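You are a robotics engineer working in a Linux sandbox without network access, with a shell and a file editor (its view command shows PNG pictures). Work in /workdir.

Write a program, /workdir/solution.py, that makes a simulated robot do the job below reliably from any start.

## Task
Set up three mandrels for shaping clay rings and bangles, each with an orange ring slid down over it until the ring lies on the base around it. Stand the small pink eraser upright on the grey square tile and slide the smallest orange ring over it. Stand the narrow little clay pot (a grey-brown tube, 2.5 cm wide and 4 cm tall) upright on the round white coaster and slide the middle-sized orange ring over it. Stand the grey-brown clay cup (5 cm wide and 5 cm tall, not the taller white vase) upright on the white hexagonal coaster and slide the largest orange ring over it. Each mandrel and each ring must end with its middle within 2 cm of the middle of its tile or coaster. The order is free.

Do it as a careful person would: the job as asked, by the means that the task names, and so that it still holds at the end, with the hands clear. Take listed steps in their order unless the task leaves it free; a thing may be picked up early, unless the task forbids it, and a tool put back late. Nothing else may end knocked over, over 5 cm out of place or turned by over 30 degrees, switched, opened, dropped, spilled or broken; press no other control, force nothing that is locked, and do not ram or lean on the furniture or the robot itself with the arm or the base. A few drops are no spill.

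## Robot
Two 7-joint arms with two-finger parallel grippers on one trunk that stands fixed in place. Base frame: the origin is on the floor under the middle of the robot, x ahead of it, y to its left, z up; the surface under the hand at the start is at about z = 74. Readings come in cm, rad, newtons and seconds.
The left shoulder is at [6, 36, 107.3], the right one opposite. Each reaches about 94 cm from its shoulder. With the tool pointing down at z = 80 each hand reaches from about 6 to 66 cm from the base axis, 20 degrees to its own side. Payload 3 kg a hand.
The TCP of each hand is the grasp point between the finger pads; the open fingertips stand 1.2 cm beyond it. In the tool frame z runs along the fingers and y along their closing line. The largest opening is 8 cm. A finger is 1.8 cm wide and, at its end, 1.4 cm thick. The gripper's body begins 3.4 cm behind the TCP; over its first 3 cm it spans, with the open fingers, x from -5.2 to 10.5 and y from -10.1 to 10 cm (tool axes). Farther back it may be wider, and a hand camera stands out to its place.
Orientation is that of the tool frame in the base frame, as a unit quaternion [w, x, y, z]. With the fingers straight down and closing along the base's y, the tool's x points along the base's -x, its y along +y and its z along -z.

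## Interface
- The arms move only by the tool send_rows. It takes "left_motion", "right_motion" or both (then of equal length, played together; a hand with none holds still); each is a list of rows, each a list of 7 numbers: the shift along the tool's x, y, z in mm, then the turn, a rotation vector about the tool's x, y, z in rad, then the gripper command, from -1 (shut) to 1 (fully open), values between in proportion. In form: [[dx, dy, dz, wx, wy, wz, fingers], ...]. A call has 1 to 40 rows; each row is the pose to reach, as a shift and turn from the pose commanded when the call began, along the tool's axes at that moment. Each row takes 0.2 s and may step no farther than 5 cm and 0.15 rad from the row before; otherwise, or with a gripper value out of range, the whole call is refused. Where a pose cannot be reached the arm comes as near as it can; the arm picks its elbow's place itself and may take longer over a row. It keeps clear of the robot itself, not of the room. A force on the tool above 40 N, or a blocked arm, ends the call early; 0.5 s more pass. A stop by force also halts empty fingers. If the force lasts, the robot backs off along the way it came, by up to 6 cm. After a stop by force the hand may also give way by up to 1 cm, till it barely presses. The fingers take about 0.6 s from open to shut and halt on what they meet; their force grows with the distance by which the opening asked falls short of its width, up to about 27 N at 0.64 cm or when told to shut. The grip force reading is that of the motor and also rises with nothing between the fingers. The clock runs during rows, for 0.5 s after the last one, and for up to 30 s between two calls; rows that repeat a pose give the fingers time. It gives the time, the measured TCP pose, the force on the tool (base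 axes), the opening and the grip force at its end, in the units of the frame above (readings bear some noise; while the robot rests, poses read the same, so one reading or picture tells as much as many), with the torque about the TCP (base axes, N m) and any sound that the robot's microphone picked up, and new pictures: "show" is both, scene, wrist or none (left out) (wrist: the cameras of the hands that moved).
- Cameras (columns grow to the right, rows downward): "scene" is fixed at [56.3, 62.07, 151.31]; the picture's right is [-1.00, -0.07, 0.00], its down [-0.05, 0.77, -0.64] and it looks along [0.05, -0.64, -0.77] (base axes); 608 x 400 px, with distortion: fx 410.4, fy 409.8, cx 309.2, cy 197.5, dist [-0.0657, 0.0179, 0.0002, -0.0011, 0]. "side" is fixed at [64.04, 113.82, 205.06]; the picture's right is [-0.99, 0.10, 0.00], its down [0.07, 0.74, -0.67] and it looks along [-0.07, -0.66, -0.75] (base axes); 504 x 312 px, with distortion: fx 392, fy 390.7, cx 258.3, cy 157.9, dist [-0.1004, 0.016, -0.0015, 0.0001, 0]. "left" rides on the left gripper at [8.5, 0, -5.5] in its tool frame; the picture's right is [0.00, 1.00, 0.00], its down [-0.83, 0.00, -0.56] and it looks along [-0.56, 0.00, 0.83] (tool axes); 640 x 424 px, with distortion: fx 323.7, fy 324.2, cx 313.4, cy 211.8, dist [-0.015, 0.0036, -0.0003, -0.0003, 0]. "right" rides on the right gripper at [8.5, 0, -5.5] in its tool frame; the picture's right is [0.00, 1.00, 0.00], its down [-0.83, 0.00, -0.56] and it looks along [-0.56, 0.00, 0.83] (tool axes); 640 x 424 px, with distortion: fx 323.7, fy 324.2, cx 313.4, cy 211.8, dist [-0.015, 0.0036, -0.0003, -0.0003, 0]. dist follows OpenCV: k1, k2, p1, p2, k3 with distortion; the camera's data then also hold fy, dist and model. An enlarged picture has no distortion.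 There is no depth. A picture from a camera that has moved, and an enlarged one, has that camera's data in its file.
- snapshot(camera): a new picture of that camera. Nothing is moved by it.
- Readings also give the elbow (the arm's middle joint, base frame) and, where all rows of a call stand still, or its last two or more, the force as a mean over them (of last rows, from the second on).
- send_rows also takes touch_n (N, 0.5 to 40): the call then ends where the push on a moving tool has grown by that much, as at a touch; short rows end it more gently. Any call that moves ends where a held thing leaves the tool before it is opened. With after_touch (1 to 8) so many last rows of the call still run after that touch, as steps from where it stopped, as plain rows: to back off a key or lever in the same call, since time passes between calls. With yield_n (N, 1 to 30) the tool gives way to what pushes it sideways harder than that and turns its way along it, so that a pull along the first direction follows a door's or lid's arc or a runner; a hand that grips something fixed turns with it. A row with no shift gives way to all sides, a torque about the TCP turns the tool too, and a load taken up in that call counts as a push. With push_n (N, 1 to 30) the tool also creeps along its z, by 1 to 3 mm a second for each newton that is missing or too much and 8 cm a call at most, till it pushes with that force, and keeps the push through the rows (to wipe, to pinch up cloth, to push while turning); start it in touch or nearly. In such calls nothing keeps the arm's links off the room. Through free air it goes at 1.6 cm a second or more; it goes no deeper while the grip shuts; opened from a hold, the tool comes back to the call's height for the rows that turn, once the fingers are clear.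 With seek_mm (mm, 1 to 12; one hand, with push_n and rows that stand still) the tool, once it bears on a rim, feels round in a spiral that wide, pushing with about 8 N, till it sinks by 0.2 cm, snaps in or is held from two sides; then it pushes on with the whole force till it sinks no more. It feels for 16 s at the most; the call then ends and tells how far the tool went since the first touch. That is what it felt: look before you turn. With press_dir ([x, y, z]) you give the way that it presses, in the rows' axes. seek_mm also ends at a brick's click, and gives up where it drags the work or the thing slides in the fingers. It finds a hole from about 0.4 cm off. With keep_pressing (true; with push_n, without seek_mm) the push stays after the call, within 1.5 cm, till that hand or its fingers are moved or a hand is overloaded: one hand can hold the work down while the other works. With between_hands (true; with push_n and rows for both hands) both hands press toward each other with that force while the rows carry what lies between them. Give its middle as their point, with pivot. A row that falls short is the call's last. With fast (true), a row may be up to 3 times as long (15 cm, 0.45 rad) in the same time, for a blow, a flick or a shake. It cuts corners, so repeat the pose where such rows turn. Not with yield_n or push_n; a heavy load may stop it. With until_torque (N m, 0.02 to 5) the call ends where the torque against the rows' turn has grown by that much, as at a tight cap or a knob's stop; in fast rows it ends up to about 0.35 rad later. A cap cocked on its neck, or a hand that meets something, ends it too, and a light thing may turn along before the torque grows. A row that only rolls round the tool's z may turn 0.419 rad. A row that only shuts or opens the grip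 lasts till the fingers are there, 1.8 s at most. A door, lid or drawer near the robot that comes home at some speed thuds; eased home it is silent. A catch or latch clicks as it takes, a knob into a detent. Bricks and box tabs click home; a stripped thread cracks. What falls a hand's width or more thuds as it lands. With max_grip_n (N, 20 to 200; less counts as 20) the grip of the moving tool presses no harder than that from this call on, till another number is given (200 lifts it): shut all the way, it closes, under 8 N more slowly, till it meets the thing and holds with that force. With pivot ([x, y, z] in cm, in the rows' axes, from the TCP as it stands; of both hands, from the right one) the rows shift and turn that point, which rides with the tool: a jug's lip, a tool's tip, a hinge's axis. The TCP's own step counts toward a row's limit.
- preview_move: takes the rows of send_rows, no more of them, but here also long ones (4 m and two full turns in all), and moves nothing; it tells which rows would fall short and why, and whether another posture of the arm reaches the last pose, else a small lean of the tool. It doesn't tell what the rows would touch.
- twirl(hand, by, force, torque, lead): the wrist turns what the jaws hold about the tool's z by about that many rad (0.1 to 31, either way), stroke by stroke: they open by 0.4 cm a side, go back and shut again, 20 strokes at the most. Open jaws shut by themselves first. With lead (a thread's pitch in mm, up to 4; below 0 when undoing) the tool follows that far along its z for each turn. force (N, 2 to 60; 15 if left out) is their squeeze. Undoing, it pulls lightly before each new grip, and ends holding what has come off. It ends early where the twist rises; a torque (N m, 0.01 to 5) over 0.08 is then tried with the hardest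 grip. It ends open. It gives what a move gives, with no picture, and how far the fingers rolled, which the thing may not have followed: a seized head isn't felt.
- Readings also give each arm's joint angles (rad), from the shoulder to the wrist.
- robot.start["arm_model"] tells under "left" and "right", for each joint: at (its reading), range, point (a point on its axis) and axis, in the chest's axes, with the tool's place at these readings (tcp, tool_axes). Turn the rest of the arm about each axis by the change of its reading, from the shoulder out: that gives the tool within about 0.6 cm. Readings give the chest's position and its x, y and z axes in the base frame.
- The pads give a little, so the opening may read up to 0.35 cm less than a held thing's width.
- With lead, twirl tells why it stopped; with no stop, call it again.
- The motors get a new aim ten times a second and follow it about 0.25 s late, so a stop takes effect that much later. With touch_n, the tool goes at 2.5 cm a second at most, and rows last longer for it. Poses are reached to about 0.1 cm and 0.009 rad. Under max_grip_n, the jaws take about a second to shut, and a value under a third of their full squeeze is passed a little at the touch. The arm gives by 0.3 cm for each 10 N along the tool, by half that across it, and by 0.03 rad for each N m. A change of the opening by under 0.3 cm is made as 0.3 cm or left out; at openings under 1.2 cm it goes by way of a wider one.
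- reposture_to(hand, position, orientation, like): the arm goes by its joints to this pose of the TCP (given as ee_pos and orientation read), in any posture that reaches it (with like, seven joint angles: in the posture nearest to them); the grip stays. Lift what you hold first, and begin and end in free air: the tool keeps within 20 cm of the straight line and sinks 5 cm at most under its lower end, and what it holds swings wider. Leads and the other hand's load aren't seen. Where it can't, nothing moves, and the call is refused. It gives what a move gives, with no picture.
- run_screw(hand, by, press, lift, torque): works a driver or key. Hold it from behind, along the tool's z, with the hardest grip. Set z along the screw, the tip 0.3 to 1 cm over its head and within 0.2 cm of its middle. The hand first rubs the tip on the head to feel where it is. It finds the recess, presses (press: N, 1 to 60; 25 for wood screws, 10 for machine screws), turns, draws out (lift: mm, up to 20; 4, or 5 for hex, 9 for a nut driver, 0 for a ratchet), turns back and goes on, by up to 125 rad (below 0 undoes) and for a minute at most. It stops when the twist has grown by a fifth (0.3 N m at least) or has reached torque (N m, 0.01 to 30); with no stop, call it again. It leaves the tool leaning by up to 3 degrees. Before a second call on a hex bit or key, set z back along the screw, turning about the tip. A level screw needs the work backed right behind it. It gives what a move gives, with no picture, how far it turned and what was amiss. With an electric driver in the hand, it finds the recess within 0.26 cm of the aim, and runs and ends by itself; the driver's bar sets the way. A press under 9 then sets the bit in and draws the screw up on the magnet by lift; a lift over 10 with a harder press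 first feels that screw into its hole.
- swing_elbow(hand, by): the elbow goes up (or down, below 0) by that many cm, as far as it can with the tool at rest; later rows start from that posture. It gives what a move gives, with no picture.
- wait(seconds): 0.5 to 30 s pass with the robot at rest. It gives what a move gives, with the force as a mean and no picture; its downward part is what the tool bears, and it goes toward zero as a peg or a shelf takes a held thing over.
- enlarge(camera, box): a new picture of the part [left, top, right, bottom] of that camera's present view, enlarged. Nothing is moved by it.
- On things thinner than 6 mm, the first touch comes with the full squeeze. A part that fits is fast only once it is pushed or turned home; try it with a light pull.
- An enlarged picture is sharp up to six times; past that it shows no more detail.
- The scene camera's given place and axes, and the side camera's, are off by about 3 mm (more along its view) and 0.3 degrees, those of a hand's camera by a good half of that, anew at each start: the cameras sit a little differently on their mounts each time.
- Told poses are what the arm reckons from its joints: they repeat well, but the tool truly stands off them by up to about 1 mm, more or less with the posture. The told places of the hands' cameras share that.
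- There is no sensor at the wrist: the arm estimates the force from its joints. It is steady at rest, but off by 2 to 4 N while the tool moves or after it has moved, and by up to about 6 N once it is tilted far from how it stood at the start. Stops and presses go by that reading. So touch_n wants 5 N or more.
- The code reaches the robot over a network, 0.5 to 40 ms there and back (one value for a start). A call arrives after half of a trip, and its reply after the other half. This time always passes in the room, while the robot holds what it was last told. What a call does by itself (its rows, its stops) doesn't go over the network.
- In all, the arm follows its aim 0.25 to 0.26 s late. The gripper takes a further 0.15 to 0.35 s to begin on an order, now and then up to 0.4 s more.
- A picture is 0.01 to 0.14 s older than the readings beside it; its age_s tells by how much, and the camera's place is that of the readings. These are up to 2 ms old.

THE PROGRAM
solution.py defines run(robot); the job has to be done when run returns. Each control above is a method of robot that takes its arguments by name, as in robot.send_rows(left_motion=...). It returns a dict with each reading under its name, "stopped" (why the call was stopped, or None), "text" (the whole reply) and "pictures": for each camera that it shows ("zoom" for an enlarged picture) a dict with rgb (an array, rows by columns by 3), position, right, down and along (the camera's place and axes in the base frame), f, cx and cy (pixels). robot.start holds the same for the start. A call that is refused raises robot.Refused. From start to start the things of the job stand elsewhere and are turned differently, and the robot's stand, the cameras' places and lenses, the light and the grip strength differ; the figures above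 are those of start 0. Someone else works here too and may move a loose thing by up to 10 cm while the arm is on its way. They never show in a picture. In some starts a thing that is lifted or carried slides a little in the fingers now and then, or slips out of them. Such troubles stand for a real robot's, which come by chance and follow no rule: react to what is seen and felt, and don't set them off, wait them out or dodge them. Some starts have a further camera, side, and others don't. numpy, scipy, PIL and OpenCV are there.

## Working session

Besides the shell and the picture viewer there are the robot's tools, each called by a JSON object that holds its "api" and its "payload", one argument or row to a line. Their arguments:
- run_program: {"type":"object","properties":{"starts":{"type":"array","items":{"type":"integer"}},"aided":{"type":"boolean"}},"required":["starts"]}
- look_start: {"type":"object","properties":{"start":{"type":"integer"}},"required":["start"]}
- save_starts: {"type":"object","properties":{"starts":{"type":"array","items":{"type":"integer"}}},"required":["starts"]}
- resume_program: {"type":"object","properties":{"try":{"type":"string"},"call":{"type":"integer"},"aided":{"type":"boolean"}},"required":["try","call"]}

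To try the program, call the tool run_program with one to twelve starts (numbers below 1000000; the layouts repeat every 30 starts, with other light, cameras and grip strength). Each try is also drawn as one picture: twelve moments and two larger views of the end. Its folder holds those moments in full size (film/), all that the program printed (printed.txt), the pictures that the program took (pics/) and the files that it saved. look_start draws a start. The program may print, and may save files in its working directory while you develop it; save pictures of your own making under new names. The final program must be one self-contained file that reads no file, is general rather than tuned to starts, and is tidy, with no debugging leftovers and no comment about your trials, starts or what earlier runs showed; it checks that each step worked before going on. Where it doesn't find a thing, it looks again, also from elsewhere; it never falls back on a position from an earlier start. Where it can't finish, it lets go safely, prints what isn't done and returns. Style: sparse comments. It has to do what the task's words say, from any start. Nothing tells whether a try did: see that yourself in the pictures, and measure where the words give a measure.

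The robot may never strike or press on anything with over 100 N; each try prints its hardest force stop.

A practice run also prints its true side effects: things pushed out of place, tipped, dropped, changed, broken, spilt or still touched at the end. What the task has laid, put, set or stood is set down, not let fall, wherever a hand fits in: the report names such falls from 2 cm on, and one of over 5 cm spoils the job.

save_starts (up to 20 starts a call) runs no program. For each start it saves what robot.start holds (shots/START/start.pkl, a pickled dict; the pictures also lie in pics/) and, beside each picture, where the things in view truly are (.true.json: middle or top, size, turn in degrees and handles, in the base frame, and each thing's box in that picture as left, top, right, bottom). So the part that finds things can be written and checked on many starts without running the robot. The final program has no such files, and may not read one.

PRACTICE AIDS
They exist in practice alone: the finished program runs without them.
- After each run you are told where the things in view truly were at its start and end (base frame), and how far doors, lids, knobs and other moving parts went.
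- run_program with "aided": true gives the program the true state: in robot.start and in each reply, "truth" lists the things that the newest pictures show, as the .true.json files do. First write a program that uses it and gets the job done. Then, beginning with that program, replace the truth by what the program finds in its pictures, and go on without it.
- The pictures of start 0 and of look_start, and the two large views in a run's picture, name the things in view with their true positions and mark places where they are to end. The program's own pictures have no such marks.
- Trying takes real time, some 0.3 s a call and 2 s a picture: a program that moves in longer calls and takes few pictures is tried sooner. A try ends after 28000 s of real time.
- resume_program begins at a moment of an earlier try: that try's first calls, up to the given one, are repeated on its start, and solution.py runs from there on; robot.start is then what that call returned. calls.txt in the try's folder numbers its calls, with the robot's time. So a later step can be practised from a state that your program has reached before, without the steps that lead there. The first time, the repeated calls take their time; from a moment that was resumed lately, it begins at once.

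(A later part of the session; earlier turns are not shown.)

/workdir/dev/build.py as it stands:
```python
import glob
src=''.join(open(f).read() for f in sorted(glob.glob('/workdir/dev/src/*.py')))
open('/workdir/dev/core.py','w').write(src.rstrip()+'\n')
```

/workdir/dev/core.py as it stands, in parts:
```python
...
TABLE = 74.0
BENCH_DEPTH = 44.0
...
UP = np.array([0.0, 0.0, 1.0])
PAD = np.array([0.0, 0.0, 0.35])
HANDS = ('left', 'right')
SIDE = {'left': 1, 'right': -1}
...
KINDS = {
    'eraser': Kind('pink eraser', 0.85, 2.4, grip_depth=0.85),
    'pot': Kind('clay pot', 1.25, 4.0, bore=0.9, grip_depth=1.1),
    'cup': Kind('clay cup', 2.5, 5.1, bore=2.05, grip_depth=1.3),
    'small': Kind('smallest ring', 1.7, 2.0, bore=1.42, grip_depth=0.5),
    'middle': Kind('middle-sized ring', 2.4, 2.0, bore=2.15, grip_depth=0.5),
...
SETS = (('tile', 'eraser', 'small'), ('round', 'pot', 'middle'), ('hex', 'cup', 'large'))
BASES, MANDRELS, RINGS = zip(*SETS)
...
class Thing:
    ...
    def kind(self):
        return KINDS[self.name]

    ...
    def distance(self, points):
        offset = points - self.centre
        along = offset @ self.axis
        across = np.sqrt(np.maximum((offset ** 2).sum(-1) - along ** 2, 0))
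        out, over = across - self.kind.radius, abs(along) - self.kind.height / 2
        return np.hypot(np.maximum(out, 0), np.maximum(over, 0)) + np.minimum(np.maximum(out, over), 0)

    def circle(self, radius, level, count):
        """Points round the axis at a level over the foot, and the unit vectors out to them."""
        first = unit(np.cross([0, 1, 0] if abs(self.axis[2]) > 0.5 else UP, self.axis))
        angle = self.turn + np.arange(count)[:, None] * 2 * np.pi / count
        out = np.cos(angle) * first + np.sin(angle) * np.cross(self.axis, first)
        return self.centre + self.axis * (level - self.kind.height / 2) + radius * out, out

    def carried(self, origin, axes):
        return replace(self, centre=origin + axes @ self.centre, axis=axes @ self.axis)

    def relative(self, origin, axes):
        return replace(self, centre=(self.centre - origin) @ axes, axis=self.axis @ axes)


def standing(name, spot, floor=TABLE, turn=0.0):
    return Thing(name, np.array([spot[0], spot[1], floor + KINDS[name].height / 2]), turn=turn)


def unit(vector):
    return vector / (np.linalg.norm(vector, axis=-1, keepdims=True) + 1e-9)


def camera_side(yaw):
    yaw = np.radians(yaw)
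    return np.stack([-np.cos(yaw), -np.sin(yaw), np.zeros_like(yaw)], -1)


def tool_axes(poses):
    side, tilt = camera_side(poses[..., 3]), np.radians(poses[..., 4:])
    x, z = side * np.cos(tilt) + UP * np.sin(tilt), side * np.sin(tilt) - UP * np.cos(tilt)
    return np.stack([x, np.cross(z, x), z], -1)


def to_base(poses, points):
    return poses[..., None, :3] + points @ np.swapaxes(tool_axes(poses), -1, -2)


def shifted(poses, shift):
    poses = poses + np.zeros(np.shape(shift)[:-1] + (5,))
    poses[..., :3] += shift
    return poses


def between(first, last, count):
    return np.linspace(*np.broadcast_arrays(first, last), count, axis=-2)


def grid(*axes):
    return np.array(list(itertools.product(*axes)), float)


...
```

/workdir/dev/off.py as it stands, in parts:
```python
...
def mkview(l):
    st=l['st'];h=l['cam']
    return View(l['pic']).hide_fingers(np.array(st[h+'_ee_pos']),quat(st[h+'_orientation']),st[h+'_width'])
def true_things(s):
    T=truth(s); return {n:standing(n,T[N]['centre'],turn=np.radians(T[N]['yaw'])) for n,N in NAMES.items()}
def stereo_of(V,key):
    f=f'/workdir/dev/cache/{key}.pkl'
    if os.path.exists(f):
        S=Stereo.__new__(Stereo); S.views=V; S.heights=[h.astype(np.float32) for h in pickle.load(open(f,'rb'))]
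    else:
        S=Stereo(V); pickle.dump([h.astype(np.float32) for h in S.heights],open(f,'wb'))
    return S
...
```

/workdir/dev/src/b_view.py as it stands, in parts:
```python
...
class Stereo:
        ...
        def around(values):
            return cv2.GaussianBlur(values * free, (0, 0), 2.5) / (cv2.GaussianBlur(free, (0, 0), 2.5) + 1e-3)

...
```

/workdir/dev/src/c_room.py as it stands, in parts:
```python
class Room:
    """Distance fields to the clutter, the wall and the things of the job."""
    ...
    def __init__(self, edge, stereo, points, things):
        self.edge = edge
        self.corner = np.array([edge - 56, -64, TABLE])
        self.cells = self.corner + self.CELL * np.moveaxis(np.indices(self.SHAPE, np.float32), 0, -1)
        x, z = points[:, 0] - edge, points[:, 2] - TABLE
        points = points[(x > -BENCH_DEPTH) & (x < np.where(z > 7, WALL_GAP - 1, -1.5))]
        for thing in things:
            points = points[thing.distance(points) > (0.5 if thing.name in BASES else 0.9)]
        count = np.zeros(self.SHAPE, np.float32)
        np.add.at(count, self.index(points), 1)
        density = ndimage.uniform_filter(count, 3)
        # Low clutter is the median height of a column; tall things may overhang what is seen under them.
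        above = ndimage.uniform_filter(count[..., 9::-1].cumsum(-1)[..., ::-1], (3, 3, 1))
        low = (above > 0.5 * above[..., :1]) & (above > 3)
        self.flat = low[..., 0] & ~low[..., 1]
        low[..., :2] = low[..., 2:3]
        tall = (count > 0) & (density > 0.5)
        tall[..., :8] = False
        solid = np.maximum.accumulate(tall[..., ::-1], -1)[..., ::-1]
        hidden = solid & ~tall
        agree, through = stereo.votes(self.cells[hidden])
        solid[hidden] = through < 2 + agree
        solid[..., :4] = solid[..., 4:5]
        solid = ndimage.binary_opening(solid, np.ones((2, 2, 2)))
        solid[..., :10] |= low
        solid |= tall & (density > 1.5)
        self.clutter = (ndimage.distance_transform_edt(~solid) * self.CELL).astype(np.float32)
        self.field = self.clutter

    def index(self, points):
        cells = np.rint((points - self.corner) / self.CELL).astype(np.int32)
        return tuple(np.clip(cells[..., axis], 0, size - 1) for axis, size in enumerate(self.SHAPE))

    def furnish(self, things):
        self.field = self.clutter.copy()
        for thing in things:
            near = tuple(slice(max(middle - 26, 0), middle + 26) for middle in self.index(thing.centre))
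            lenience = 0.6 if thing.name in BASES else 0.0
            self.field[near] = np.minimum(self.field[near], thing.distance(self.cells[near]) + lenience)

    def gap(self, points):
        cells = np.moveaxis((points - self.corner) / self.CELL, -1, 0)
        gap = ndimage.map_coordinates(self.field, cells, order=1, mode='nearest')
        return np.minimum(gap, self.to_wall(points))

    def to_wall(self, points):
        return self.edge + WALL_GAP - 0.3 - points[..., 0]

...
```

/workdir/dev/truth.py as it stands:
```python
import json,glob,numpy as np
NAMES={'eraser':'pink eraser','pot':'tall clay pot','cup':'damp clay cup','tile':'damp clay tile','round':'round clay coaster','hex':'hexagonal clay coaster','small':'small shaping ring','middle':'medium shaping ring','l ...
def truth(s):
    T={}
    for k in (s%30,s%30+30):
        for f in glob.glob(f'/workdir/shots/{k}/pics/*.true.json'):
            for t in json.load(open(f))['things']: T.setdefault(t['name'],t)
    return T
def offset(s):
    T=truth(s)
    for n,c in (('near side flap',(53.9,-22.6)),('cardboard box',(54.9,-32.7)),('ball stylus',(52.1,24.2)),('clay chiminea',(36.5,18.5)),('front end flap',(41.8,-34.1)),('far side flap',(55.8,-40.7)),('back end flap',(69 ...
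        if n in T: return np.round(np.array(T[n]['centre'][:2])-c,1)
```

View /workdir/dev/m1.png

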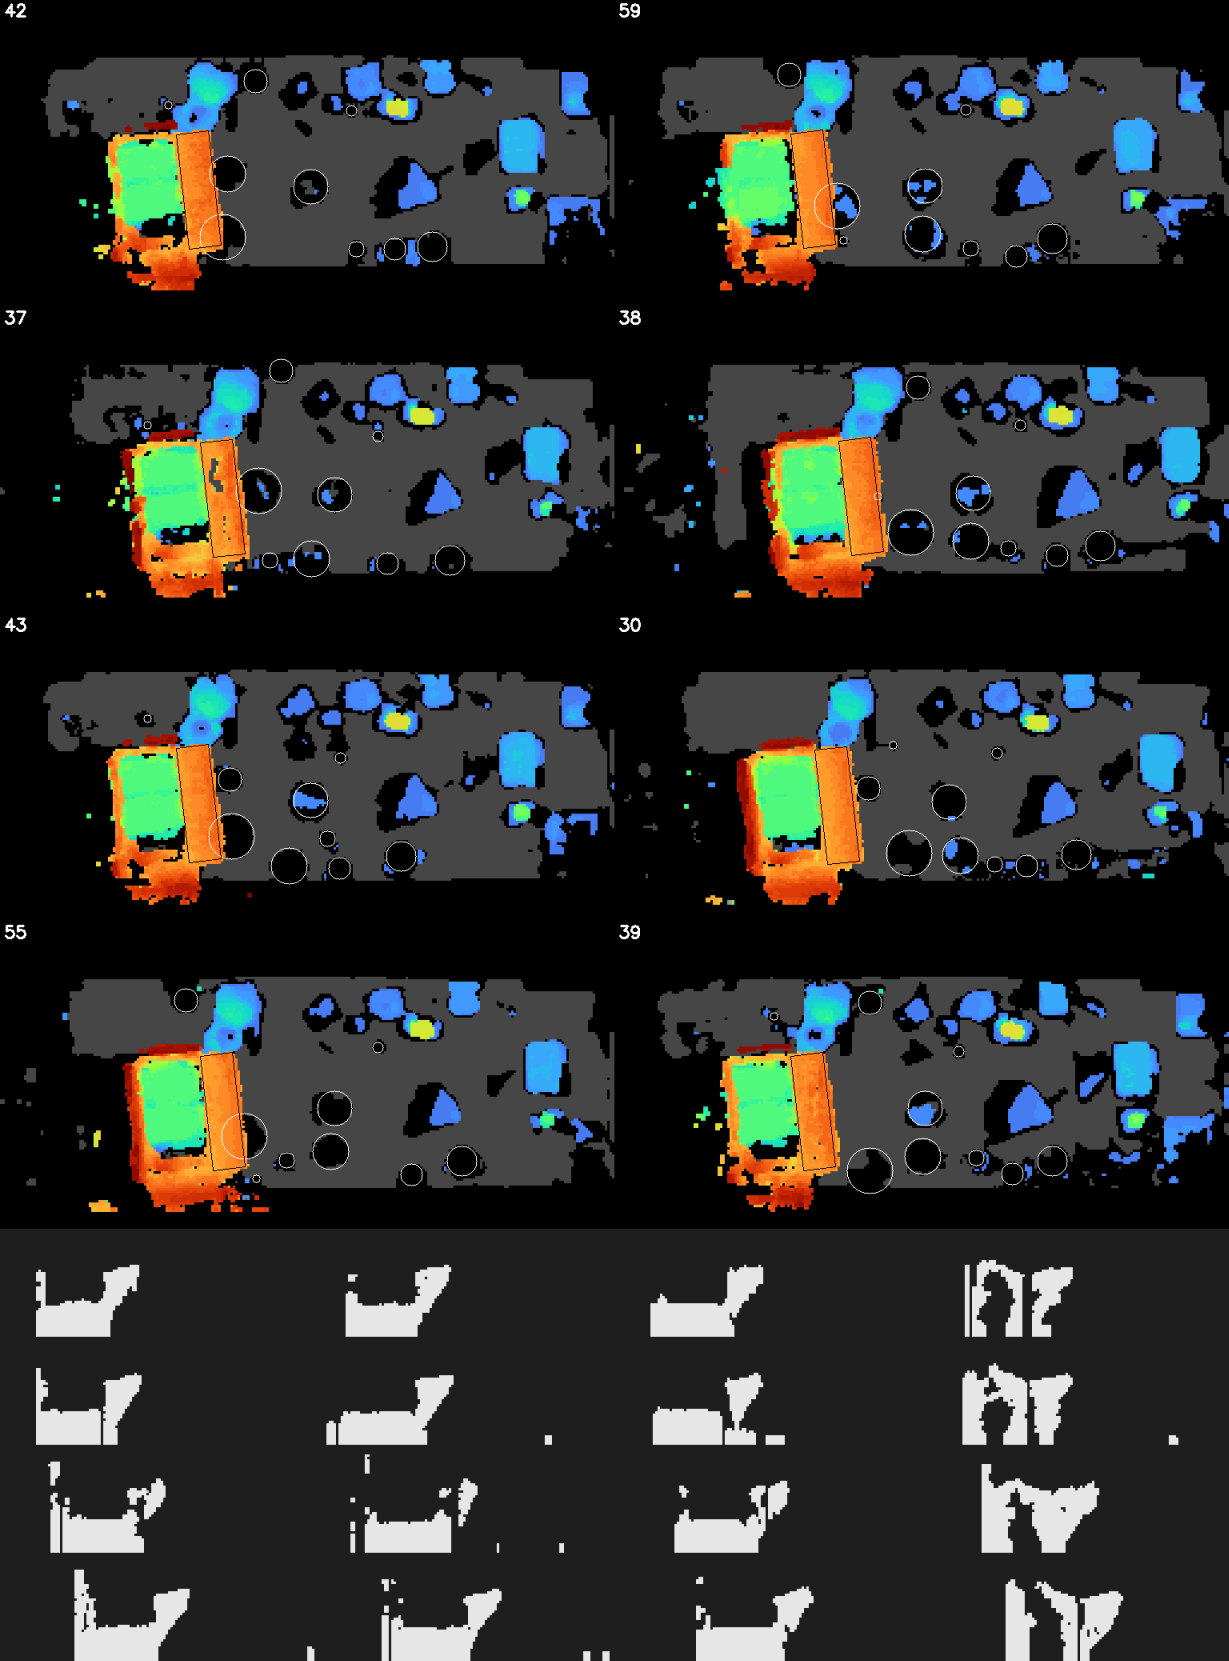

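```bash
cd /workdir; python3 - <<'E'
p='dev/src/c_room.py'; s=open(p).read()
s=s.replace("""        for thing in things:
            points = points[thing.distance(points) > (0.5 if thing.name in BASES else 0.9)]
""","")
s=s.replace("WALL_GAP - 1, -1.5","WALL_GAP - 2, -1.5")
s=s.replace("""        solid |= tall & (density > 1.5)
""","""        solid |= tall
        for thing in things:
            near = self.around(thing, 14)
            solid[near] &= thing.distance(self.cells[near]) > 1.3
""")
s=s.replace("""            near = tuple(slice(max(middle - 26, 0), middle + 26) for middle in self.index(thing.centre))
""","""            near = self.around(thing, 26)
""")
s=s.replace("""    def furnish(self""","""    def around(self, thing, cells):
        return tuple(slice(max(middle - cells, 0), middle + cells) for middle in self.index(thing.centre))

    def furnish(self""")
open(p,'w').write(s)
E
cd dev/src; cat > d_arm.py <<'E'
# The hand as spheres (x, y, z, radius) in the tool frame.
BODY = np.vstack([
    grid((-1.3, 0, 1.3), np.linspace(-9.6, 9.6, 15), [-3.9], [0.5]),
    grid([0], np.linspace(-8, 8, 11), (-5.6, -7.4, -9.2), [2.2]),
    grid((-1, 1), (-1, 1), [-9.5], [2.2]),
    grid((-4.7, -3.5), (-1, 1), (-4.8, -6.3, -7.8), [0.5]),
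    grid((7.5, 8.8, 10), (-0.8, 0.8), (-5.4, -6.5, -7.7), [0.5]),
    grid((3.5, 5, 6.5), [0], (-7.5, -9), [0.5]),
    [(3.9 * np.cos(angle), 3.9 * np.sin(angle), -11.5, 0.5) for angle in np.radians(range(0, 360, 24))],
    grid([0], (-6.8, 6.8), [-13], [2.2]),
    grid([0], [0], (-14, -17, -20, -23, -26), [4.4]),
])
WRIST_RADIUS = 6.0


def fingers(width, load=None):
    outline = ((0.3, 0.9), (1.1, 0.9), (0.3, 0.2), (1.1, 0.2), (1.3, -0.6), (1.9, -1.4), (2.4, -2.2), (2.4, -3.0))
    points = [[x, side * (width / 2 + y), z] for x in (-0.6, 0.6) for side in (-1, 1) for y, z in outline]
    if load:
        for level in (0.3, load.kind.height - 0.3):
            points.extend(load.circle(load.kind.radius - 0.3, level, 10)[0])
    return np.column_stack([points, np.full(len(points), 0.3)])


class Arm:
    """Predicts the joints along hand paths, by the least joint motion as the controller does."""

    def __init__(self, model, origin, axes):
        self.zero, self.limits = np.array(model['at']), np.array(model['range'])
        self.pivots = origin + np.array(model['point']) @ axes
        self.hinges = unit(np.array(model['axis']) @ axes)
        self.tcp = origin + np.array(model['tcp']) @ axes
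        self.tool = (np.array(model['tool_axes']) @ axes).T

    def forward(self, joints):
        turn, shift, pivots, hinges = np.tile(np.eye(3), (len(joints), 1, 1)), 0.0, [], []
        for pivot, hinge, angle in zip(self.pivots, self.hinges, (joints - self.zero).T):
            pivots.append(turn @ pivot + shift)
            hinges.append(turn @ hinge)
            turn = turn @ Rotation.from_rotvec(angle[:, None] * hinge).as_matrix()
            shift = pivots[-1] - turn @ pivot
        return turn @ self.tcp + shift, turn @ self.tool, np.stack(pivots, 1), np.stack(hinges, 1)

    def follow(self, joints, paths):
        """Strain, and the places of wrist and lower forearm, at each pose of each path."""
        joints = np.tile(joints, (len(paths), 1))
        place, axes, pivots, hinges = self.forward(joints)
        strains, wrists = [], []
        for poses in np.swapaxes(paths, 0, 1):
            twist = np.cross(axes, tool_axes(poses), axis=1).sum(2) / 2
            error = np.hstack([(poses[:, :3] - place) / 30, twist])
            motion = np.concatenate([np.cross(hinges, place[:, None] - pivots) / 30, hinges], 2)
            step = motion @ np.linalg.solve(np.swapaxes(motion, 1, 2) @ motion + 1e-3 * np.eye(6), error[..., None])
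            joints = joints + np.clip(step[..., 0], -0.5, 0.5)
            place, axes, pivots, hinges = self.forward(joints)
            slack = np.minimum(joints - self.limits[:, 0], self.limits[:, 1] - joints)
            slack[:, 3] = np.minimum(slack[:, 3] + 0.05, (joints[:, 3] - 0.6) / 1.5)
            miss = np.linalg.norm(place - poses[:, :3], axis=1)
            strains.append(20 * np.exp(np.minimum(-slack / 0.1, 4)).sum(1) + 20 * np.maximum(miss - 2, 0))
            wrists.append(pivots[:, 4:5] + np.array([[0], [0.25]]) * (pivots[:, 3:4] - pivots[:, 4:5]))
        return np.stack(strains, 1), np.stack(wrists, 1)


E
cat > e_plan.py <<'E'
@dataclass
class Route:
    """The way out from a grasp or a set-down: low, lifted, moved aside, and high enough to look."""
    hand: str
    poses: np.ndarray
    cost: float

    def moved(self, shift):
        return replace(self, poses=shifted(self.poses, shift))


@dataclass
class Goal:
    """Where a thing is to stand, the base under it and the mandrel that it is to go over."""
    thing: Thing
    base: str = None
    mandrel: str = None


def opening(thing):
    return min(2 * thing.kind.radius + 1.7, 8.0)


def grip_point(thing):
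    if abs(thing.axis[2]) < 0.5:
        return thing.centre + thing.axis * (thing.kind.height / 2 - 1.1)
    return thing.centre + UP * (thing.rise - thing.kind.grip_depth)


def upright_tilt(axis):
    """The hand's tilt at which an axis given in the tool frame points straight up."""
    return np.degrees(np.arctan2(axis[..., 0], -axis[..., 2]))


class Planner:
    TILTS = (-31, -25, -18, -10, 0, 12, 24, 34)
    STEEP_TILTS = (-38, -31, -25, 0, 44, 50, 56)

    def __init__(self, room, body, things):
        self.room, self.body, self.things = room, body, things

    def clear_of(self, *left_out):
        self.room.furnish(thing for name, thing in self.things.items() if name not in left_out)

    @staticmethod
    def yaws(hand):
        return -SIDE[hand] * np.arange(-90.0, 225, 10)

    def routes(self, hand, lows, load, lift, look):
        """The safest route for each low pose, with the load given in the tool frame."""
        away = camera_side(lows[:, 3]) * np.where(lows[:, 4:] > 0, -1, 1)
        aside = np.array([0.0, 3, 6])[:, None, None]
        shifts = [0 * aside * UP, (0 * aside + lift) * UP, lift * UP + aside * (away + UP),
                  (lift + np.maximum(aside, look)) * UP + aside * away]
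        low, lifted, moved, high = (shifted(lows, shift) for shift in shifts)
        samples = np.concatenate([between(low, lifted, 2 + int(lift)), between(lifted, moved, 4)[..., 1:, :],
                                  between(moved, shifted(moved, 12 * UP), 7)[..., 1:, :]], -2)
        costs = 0.2 * aside[..., 0] + 0.6 * (lows[:, 4] / 20) ** 2
        for spheres, weight, scale in ((fingers(opening(load), load), 12, 0.3), (BODY, 20, 0.5)):
            gaps = (self.room.gap(to_base(samples, spheres[:, :3])) - spheres[:, 3]).min((-1, -2))
            costs = costs + weight * np.exp(-gaps / scale)
        spheres = np.vstack([fingers(opening(load)), BODY])
        over_table = (to_base(lows, spheres[:, :3])[..., 2] - spheres[:, 3]).min(-1) - TABLE
        costs = costs + 10 * np.exp(np.minimum(-over_table / 0.15, 5))
        best = costs.argmin(0), np.arange(len(lows))
        poses = np.stack([low[best], lifted[best], moved[best], high[best]], 1)
        paths = np.concatenate([between(self.body.pose(hand), poses[:, 3], 24), poses[:, [3, 3, 2, 1, 0, 0]]], 1)
        strain, wrists = self.body.arms[hand].follow(self.body.joints(hand), paths)
        gaps = self.room.gap(wrists[:, -5:]).min((1, 2)) - WRIST_RADIUS
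        across = np.maximum(-SIDE[hand] * lows[:, 1] - 8, 0)
        costs = costs[best] + strain[:, -5:].max(1) + 30 * np.exp(-gaps / 0.7) + (across / 8) ** 2
        costs += abs(lows[:, 3] + 40 * SIDE[hand]) / 300
        return [Route(hand, *pair) for pair in zip(poses, costs)]

    def grasps(self, hand, thing):
        self.clear_of(thing.name)
        yaws, tilts = self.yaws(hand), self.TILTS if thing.upright else self.STEEP_TILTS
        if abs(thing.axis[2]) < 0.5:
            yaws = np.degrees(np.arctan2(thing.axis[1], thing.axis[0])) + np.arange(-360, 361, 180)
            yaws = yaws[abs(yaws + 65 * SIDE[hand]) < 165]
        routes = []
        for tilt in tilts:
            lows = grid([0], [0], [0], yaws, [tilt])
            lows = shifted(lows, grip_point(thing) - tool_axes(lows) @ PAD)
            spheres = fingers(opening(thing))
            lowest = (to_base(lows[0], spheres[:, :3])[:, 2] - spheres[:, 3]).min()
            lows[:, 2] += max(thing.foot + 0.3 - lowest, 0)
            load = thing.relative(lows[0, :3], tool_axes(lows[0]))
            routes += self.routes(hand, lows, load, 1.0, 6.0)
        return routes

    def low_poses(self, load, goal, yaws, tilt):
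        """Poses that set the load down at the goal, and how far it must fall for the hand to miss the mandrel."""
        lows = grid([0], [0], [0], yaws, [tilt])
        axes = tool_axes(lows)
        rise = load.carried(0, axes[0]).rise
        lows = shifted(lows, goal.thing.centre + (rise - goal.thing.rise) * UP - axes @ load.centre)
        fall = 0.0
        while goal.mandrel and (self.things[goal.mandrel].distance(to_base(lows[0], BODY[:, :3]) + fall * UP) - BODY[:, 3]).min() < 0.3:
            fall += 0.1
        return shifted(lows, fall * UP), fall

    def set_downs(self, hand, load, goal, tilt):
        self.clear_of(load.name, goal.base, goal.mandrel)
        lows, fall = self.low_poses(load, goal, self.yaws(hand), tilt)
        lift, look = (KINDS[goal.mandrel].height + 0.6 - fall, 3.0) if goal.mandrel else (1.0, 3.5)
        lean = abs(tilt - upright_tilt(load.axis))
        extra = 2 * fall ** 2 + (lean / (3 if goal.mandrel else 6)) ** 2
        return [replace(route, cost=route.cost + extra) for route in self.routes(hand, lows, load, lift, look)]

    def way(self, hand, goal, width, load):
        """A path from where the hand is, round or over all that is in the way, and low when it carries."""
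        self.clear_of(load and load.name)
        start = self.body.pose(hand)
        turns = grid(self.room.edge - np.array([8, 16, 26, 36]), range(-30, 41, 10), (0, 0.5, 1))
        vias = start + np.append(turns[:, 2], 0.5)[:, None] * (goal - start)
        vias[:-1, :2] = turns[:, :2]
        paths = np.concatenate([between(start, vias, 24), between(vias, goal, 24)[:, 1:]], 1)
        spheres = np.vstack([fingers(width, load), BODY])
        wrists = self.body.arms[hand].follow(self.body.joints(hand), paths)[1]
        points = np.concatenate([to_base(paths, spheres[:, :3]), wrists], 2)
        radii = np.append(spheres[:, 3], [WRIST_RADIUS] * 2)
        back = np.maximum(radii + 1 - self.room.to_wall(points), 0).max(-1)
        paths[..., 0] -= back
        points[..., 0] -= back[..., None]
        short = np.full(back.shape, -np.inf)
        for radius in np.unique(radii):
            some = points[:, :, radii == radius]
            floor = np.maximum(self.room.floor(radius + 1.5), TABLE + radius + 2.4)
            short = np.maximum(short, (floor[self.room.index(some)[:2]] - some[..., 2]).max(-1))
        need = paths[..., 2] + (short if load else np.maximum(short + 1.5, 0))
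        need[:, [0, -1]] = np.maximum(need[:, [0, -1]], [start[2], goal[2]])
        steps = np.linalg.norm(np.diff(paths, axis=1, prepend=paths[:, :1]) * [1, 1, 0, 0.15, 0.2], axis=-1)
        along = steps.cumsum(1)
        paths[..., 2] = (need[:, None] - 0.8 * np.maximum(abs(along[:, None] - along[..., None]) - 2, 0)).max(-1)
        strain = self.body.arms[hand].follow(self.body.joints(hand), paths)[0]
        costs = (steps * (1 + (paths[..., 2] - TABLE) * (0.3 if load else 0.02))).sum(1) + 3 * strain.mean(1) + strain.max(1)
        path = paths[(costs + abs(np.diff(paths[..., 2])).sum(1)).argmin()]
        return np.vstack([shifted(start, (path[0, 2] - start[2]) * UP), path, shifted(goal, (path[-1, 2] - goal[2]) * UP), goal])


E
cd /workdir; cat > dev/t_plan.py <<'E'
from off import *
class FakeBody:
    def __init__(s,seed):
        st=pickle.load(open(f'shots/{seed%30}/start.pkl','rb'))
        s.arms={h:Arm(st['arm_model'][h],np.array(st['chest position']),np.array(st['chest axes'])) for h in HANDS}
        s.q={h:np.array(st[h+'_joint angles']) for h in HANDS}; s.p={h:np.r_[st[h+'_ee_pos'],0,0] for h in HANDS}
    def pose(s,h): return s.p[h]
    def joints(s,h): return s.q[h]
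def room_of(s,T):
    L=pickle.load(open(f'runs/006_start{s}/log.pkl','rb'))
    V=[mkview(l) for l in L if l['tag']=='top']; E=70+offset(s)[0]; S=stereo_of(V,s)
    return Room(E,S,S.points(E-BENCH_DEPTH),T.values())
if __name__=='__main__':
  for s in map(int,sys.argv[1:]):
    T=true_things(s); R=room_of(s,T); P=Planner(R,FakeBody(s),T); print('start',s)
    for b,m,r in SETS:
        for n in(m,r):
            t=time.time(); goal=Goal(standing(n,T[b].centre,T[b].top),b,m if n==r else None); out=[]
            for h in HANDS:
                G=P.grasps(h,T[n])
                for tilt in P.TILTS:
                    g=min((x for x in G if x.poses[0,4]==tilt),key=lambda x:x.cost)
                    load=T[n].relative(g.poses[0,:3],tool_axes(g.poses[0]))
                    d=min(P.set_downs(h,load,goal,tilt),key=lambda x:x.cost); out.append((g.cost+d.cost,h,tilt,g,d))
            c,h,tilt,g,d=min(out,key=lambda x:x[0])
            k=lambda x:round(np.linalg.norm(x.poses[2,:2]-x.poses[0,:2]))
            print(f'  {n:7}{h:6}tilt {tilt:4} pick {g.cost:5.1f} yaw {g.poses[0,3]:5.0f} k{k(g)} | put {d.cost:5.1f} yaw {d.poses[0,3]:5.0f} k{k(d)} | best apart {min(o[3].cost for o in out):.1f} {min(o[4].cost for o in out):.1f} {time.time()-t:.1f}s')
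            T[n]=goal.thing
E
python3 dev/t_plan.py 42 59 37 38 & python3 dev/t_plan.py 43 30 55 39 > /tmp/o2; wait; cat /tmp/o2
```

```text
start 42
  eraser left  tilt   34 pick  17.2 yaw  -140 k3 | put  58.7 yaw    80 k3 | best apart 17.2 47.6 1.1s
  small  right tilt   24 pick   2.2 yaw   220 k0 | put  56.1 yaw    80 k3 | best apart 0.4 56.1 1.1s
  pot    right tilt    0 pick   0.7 yaw   120 k0 | put   0.0 yaw    40 k0 | best apart 0.7 0.0 1.1s
  middle left  tilt    0 pick   9.9 yaw    20 k0 | put   0.0 yaw   -40 k0 | best apart 8.7 0.0 1.1s
  cup    left  tilt  -31 pick   1.9 yaw  -130 k0 | put   5.9 yaw  -100 k3 | best apart 0.2 5.9 1.1s
  large  left  tilt  -31 pick   2.4 yaw   -50 k0 | put   8.2 yaw   -70 k3 | best apart 1.4 8.2 1.2s
start 59
  eraser left  tilt  -31 pick   9.9 yaw   -70 k3 | put  15.7 yaw   -80 k3 | best apart 9.9 15.7 1.2s
  small  left  tilt  -18 pick   1.1 yaw     0 k0 | put  57.8 yaw   -80 k3 | best apart 0.4 56.2 1.1s
  pot    right tilt    0 pick   0.8 yaw   130 k0 | put   0.0 yaw    40 k0 | best apart 0.8 0.0 1.1s
  middle left  tilt  -18 pick   2.9 yaw   -30 k0 | put   0.6 yaw   -40 k0 | best apart 2.9 0.0 1.1s
  cup    left  tilt  -10 pick   6.9 yaw   -70 k0 | put   0.2 yaw   -40 k0 | best apart 6.9 0.0 1.1s
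  large  left  tilt    0 pick   0.2 yaw   -40 k0 | put   0.0 yaw   -40 k0 | best apart 0.2 0.0 1.2s
start 37
  eraser right tilt  -25 pick  18.6 yaw    20 k3 | put   7.7 yaw   -60 k3 | best apart 18.6 2.4 1.2s
  small  right tilt  -25 pick  19.5 yaw   -50 k3 | put  10.7 yaw   -60 k3 | best apart 15.9 3.0 1.2s
  pot    left  tilt    0 pick   0.2 yaw   -20 k0 | put   0.0 yaw   -40 k0 | best apart 0.2 0.0 1.1s
  middle left  tilt  -10 pick   1.1 yaw   -20 k0 | put   0.2 yaw   -40 k0 | best apart 1.1 0.0 1.1s
  cup    left  tilt  -18 pick   0.6 yaw   -30 k0 | put   2.1 yaw   -30 k0 | best apart 0.0 1.9 1.1s
  large  left  tilt  -25 pick   1.1 yaw   -30 k0 | put   3.0 yaw   -40 k0 | best apart 0.4 3.0 1.2s
start 38
  eraser left  tilt  -25 pick  56.8 yaw   -90 k3 | put   1.2 yaw   -70 k0 | best apart 56.0 1.0 1.1s
  small  left  tilt  -18 pick   1.4 yaw    40 k0 | put   1.0 yaw   -80 k0 | best apart 1.0 1.0 1.1s
  pot    left  tilt   12 pick   1.0 yaw   -30 k0 | put   0.2 yaw   -40 k0 | best apart 1.0 0.0 1.1s
  middle left  tilt   34 pick  12.0 yaw  -220 k6 | put   1.8 yaw   -40 k0 | best apart 12.0 0.0 1.2s
  cup    left  tilt    0 pick   0.3 yaw   -50 k0 | put   0.0 yaw   -40 k0 | best apart 0.3 0.0 1.1s
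  large  left  tilt    0 pick   0.4 yaw    20 k0 | put   0.0 yaw   -40 k0 | best apart 0.4 0.0 1.2s
start 43
  eraser left  tilt  -31 pick  15.1 yaw   -30 k3 | put  18.9 yaw   -90 k3 | best apart 12.4 18.9 1.1s
  small  left  tilt  -31 pick   3.2 yaw   -10 k0 | put  30.3 yaw  -110 k3 | best apart 0.2 30.3 1.2s
  pot    right tilt    0 pick   0.1 yaw    70 k0 | put   0.0 yaw    40 k0 | best apart 0.1 0.0 1.1s
  middle left  tilt    0 pick   0.5 yaw   -20 k0 | put   0.0 yaw   -40 k0 | best apart 0.5 0.0 1.2s
  cup    left  tilt  -31 pick   4.3 yaw   -90 k3 | put   1.8 yaw    10 k0 | best apart 4.3 0.2 1.1s
  large  left  tilt    0 pick   0.3 yaw   -40 k0 | put   0.3 yaw   -20 k0 | best apart 0.3 0.2 1.2s
start 30
  eraser left  tilt    0 pick   0.4 yaw   -80 k0 | put   0.4 yaw   -50 k0 | best apart 0.4 0.3 1.2s
  small  left  tilt  -10 pick   2.3 yaw   -40 k0 | put   0.3 yaw   -50 k0 | best apart 2.2 0.3 1.2s
  pot    left  tilt    0 pick   0.2 yaw   -10 k0 | put   0.0 yaw   -40 k0 | best apart 0.2 0.0 1.1s
  middle left  tilt  -10 pick   3.7 yaw    20 k0 | put   0.2 yaw   -40 k0 | best apart 3.5 0.0 1.2s
  cup    left  tilt  -31 pick   5.3 yaw   -90 k3 | put   1.6 yaw   -40 k0 | best apart 5.3 0.1 1.2s
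  large  left  tilt  -10 pick   1.2 yaw   -60 k0 | put   0.3 yaw   -40 k0 | best apart 1.2 0.1 1.2s
start 55
  eraser right tilt   34 pick  54.5 yaw   130 k3 | put  57.0 yaw    90 k3 | best apart 54.5 56.1 1.1s
  small  right tilt   24 pick   2.3 yaw   120 k0 | put  56.5 yaw   100 k3 | best apart 1.1 56.5 1.1s
  pot    left  tilt    0 pick   0.3 yaw   -20 k0 | put   0.0 yaw   -40 k0 | best apart 0.3 0.0 1.1s
  middle left  tilt    0 pick   0.3 yaw   -20 k0 | put   0.0 yaw   -40 k0 | best apart 0.3 0.0 1.1s
  cup    right tilt   12 pick   3.2 yaw     0 k0 | put   0.7 yaw   140 k0 | best apart 3.2 0.0 1.1s
  large  left  tilt    0 pick   0.2 yaw     0 k0 | put   0.0 yaw   -40 k0 | best apart 0.2 0.0 1.2s
start 39
  eraser right tilt  -25 pick   3.1 yaw    30 k0 | put   3.9 yaw   -50 k3 | best apart 3.1 3.4 1.0s
  small  right tilt  -25 pick   2.3 yaw    20 k0 | put   3.9 yaw   -50 k3 | best apart 0.3 3.3 1.1s
  pot    left  tilt    0 pick   0.1 yaw   -30 k0 | put   0.0 yaw   -40 k0 | best apart 0.1 0.0 1.0s
  middle left  tilt  -18 pick   2.6 yaw   -40 k0 | put   0.5 yaw   -40 k0 | best apart 2.6 0.0 1.1s
  cup    left  tilt  -10 pick   0.4 yaw   -50 k0 | put   0.3 yaw   -40 k0 | best apart 0.2 0.3 1.1s
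  large  left  tilt  -10 pick   0.4 yaw   -20 k0 | put   0.4 yaw   -40 k0 | best apart 0.2 0.4 1.2s
```

```bash
cd /workdir; python3 - <<'E'
import sys; sys.path.insert(0,'dev')
from truth import *
T={}
for s in(1,2,3,14): T.update(truth(s))
for n,t in T.items():
    if 'flap' in n or 'box' in n or 'packing' in n: print({k:v for k,v in t.items() if k!='box'})
E
cat > dev/t3.py <<'E'
from off import *
L=pickle.load(open('runs/006_start42/log.pkl','rb'))
im=[cv2.resize(L[i]['pic']['rgb'][:,:,::-1],None,fx=1.5,fy=1.5,interpolation=cv2.INTER_CUBIC) for i in(11,15,19,17)]
cv2.imwrite('dev/m1.png',np.vstack([np.hstack(im[:2]),np.hstack(im[2:])]))
E
python3 dev/t3.py
```

```text
{'name': 'back end flap', 'centre': [69.2, -31.1, 88.3], 'handles': [[71.0, -30.9, 90.0]], 'moves': 'turns', 'axis': [-0.11, 0.99, 0.0], 'pivot': [66.7, -31.3, 86.1], 'now': 48.0, 'shut_open': [-90.0, 48.0]}
{'name': 'near side flap', 'centre': [53.9, -22.6, 87.1], 'handles': [[53.5, -20.4, 87.6]], 'moves': 'turns', 'axis': [-0.99, -0.11, 0.0], 'pivot': [54.1, -26.1, 86.4], 'now': 78.0, 'shut_open': [-90.0, 78.0]}
{'name': 'packing paper', 'centre': [63.7, -34.2, 81.2], 'corners': [[63.5, -28.2, 86.8], [63.0, -28.4, 74.4], [61.1, -38.0, 85.9], [65.5, -35.5, 85.4]], 'top_z': 90.2, 'own_corners': [[63.0, -28.4, 74.4], [61.1, -37.9, 74.4], [61.1, -38.0, 85.9], [63.5, -28.2, 86.8]], 'lies_open': 0.11}
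{'name': 'far side flap', 'centre': [55.8, -40.7, 89.4], 'handles': [[55.9, -41.8, 91.6]], 'moves': 'turns', 'axis': [0.99, 0.11, 0.0], 'pivot': [55.6, -39.3, 86.4], 'now': 26.0, 'shut_open': [-90.0, 26.0]}
{'name': 'cardboard box', 'centre': [54.9, -32.7, 80.2], 'size': [13.6, 24.2, 12.4], 'yaw': -84.0, 'tilt': 0, 'foot_top_z': [74.0, 86.4]}
{'name': 'front end flap', 'centre': [41.8, -34.1, 89.2], 'handles': [[40.9, -34.2, 91.5]], 'moves': 'turns', 'axis': [0.11, -0.99, 0.0], 'pivot': [43.0, -34.0, 86.1], 'now': 22.0, 'shut_open': [-90.0, 22.0]}
```

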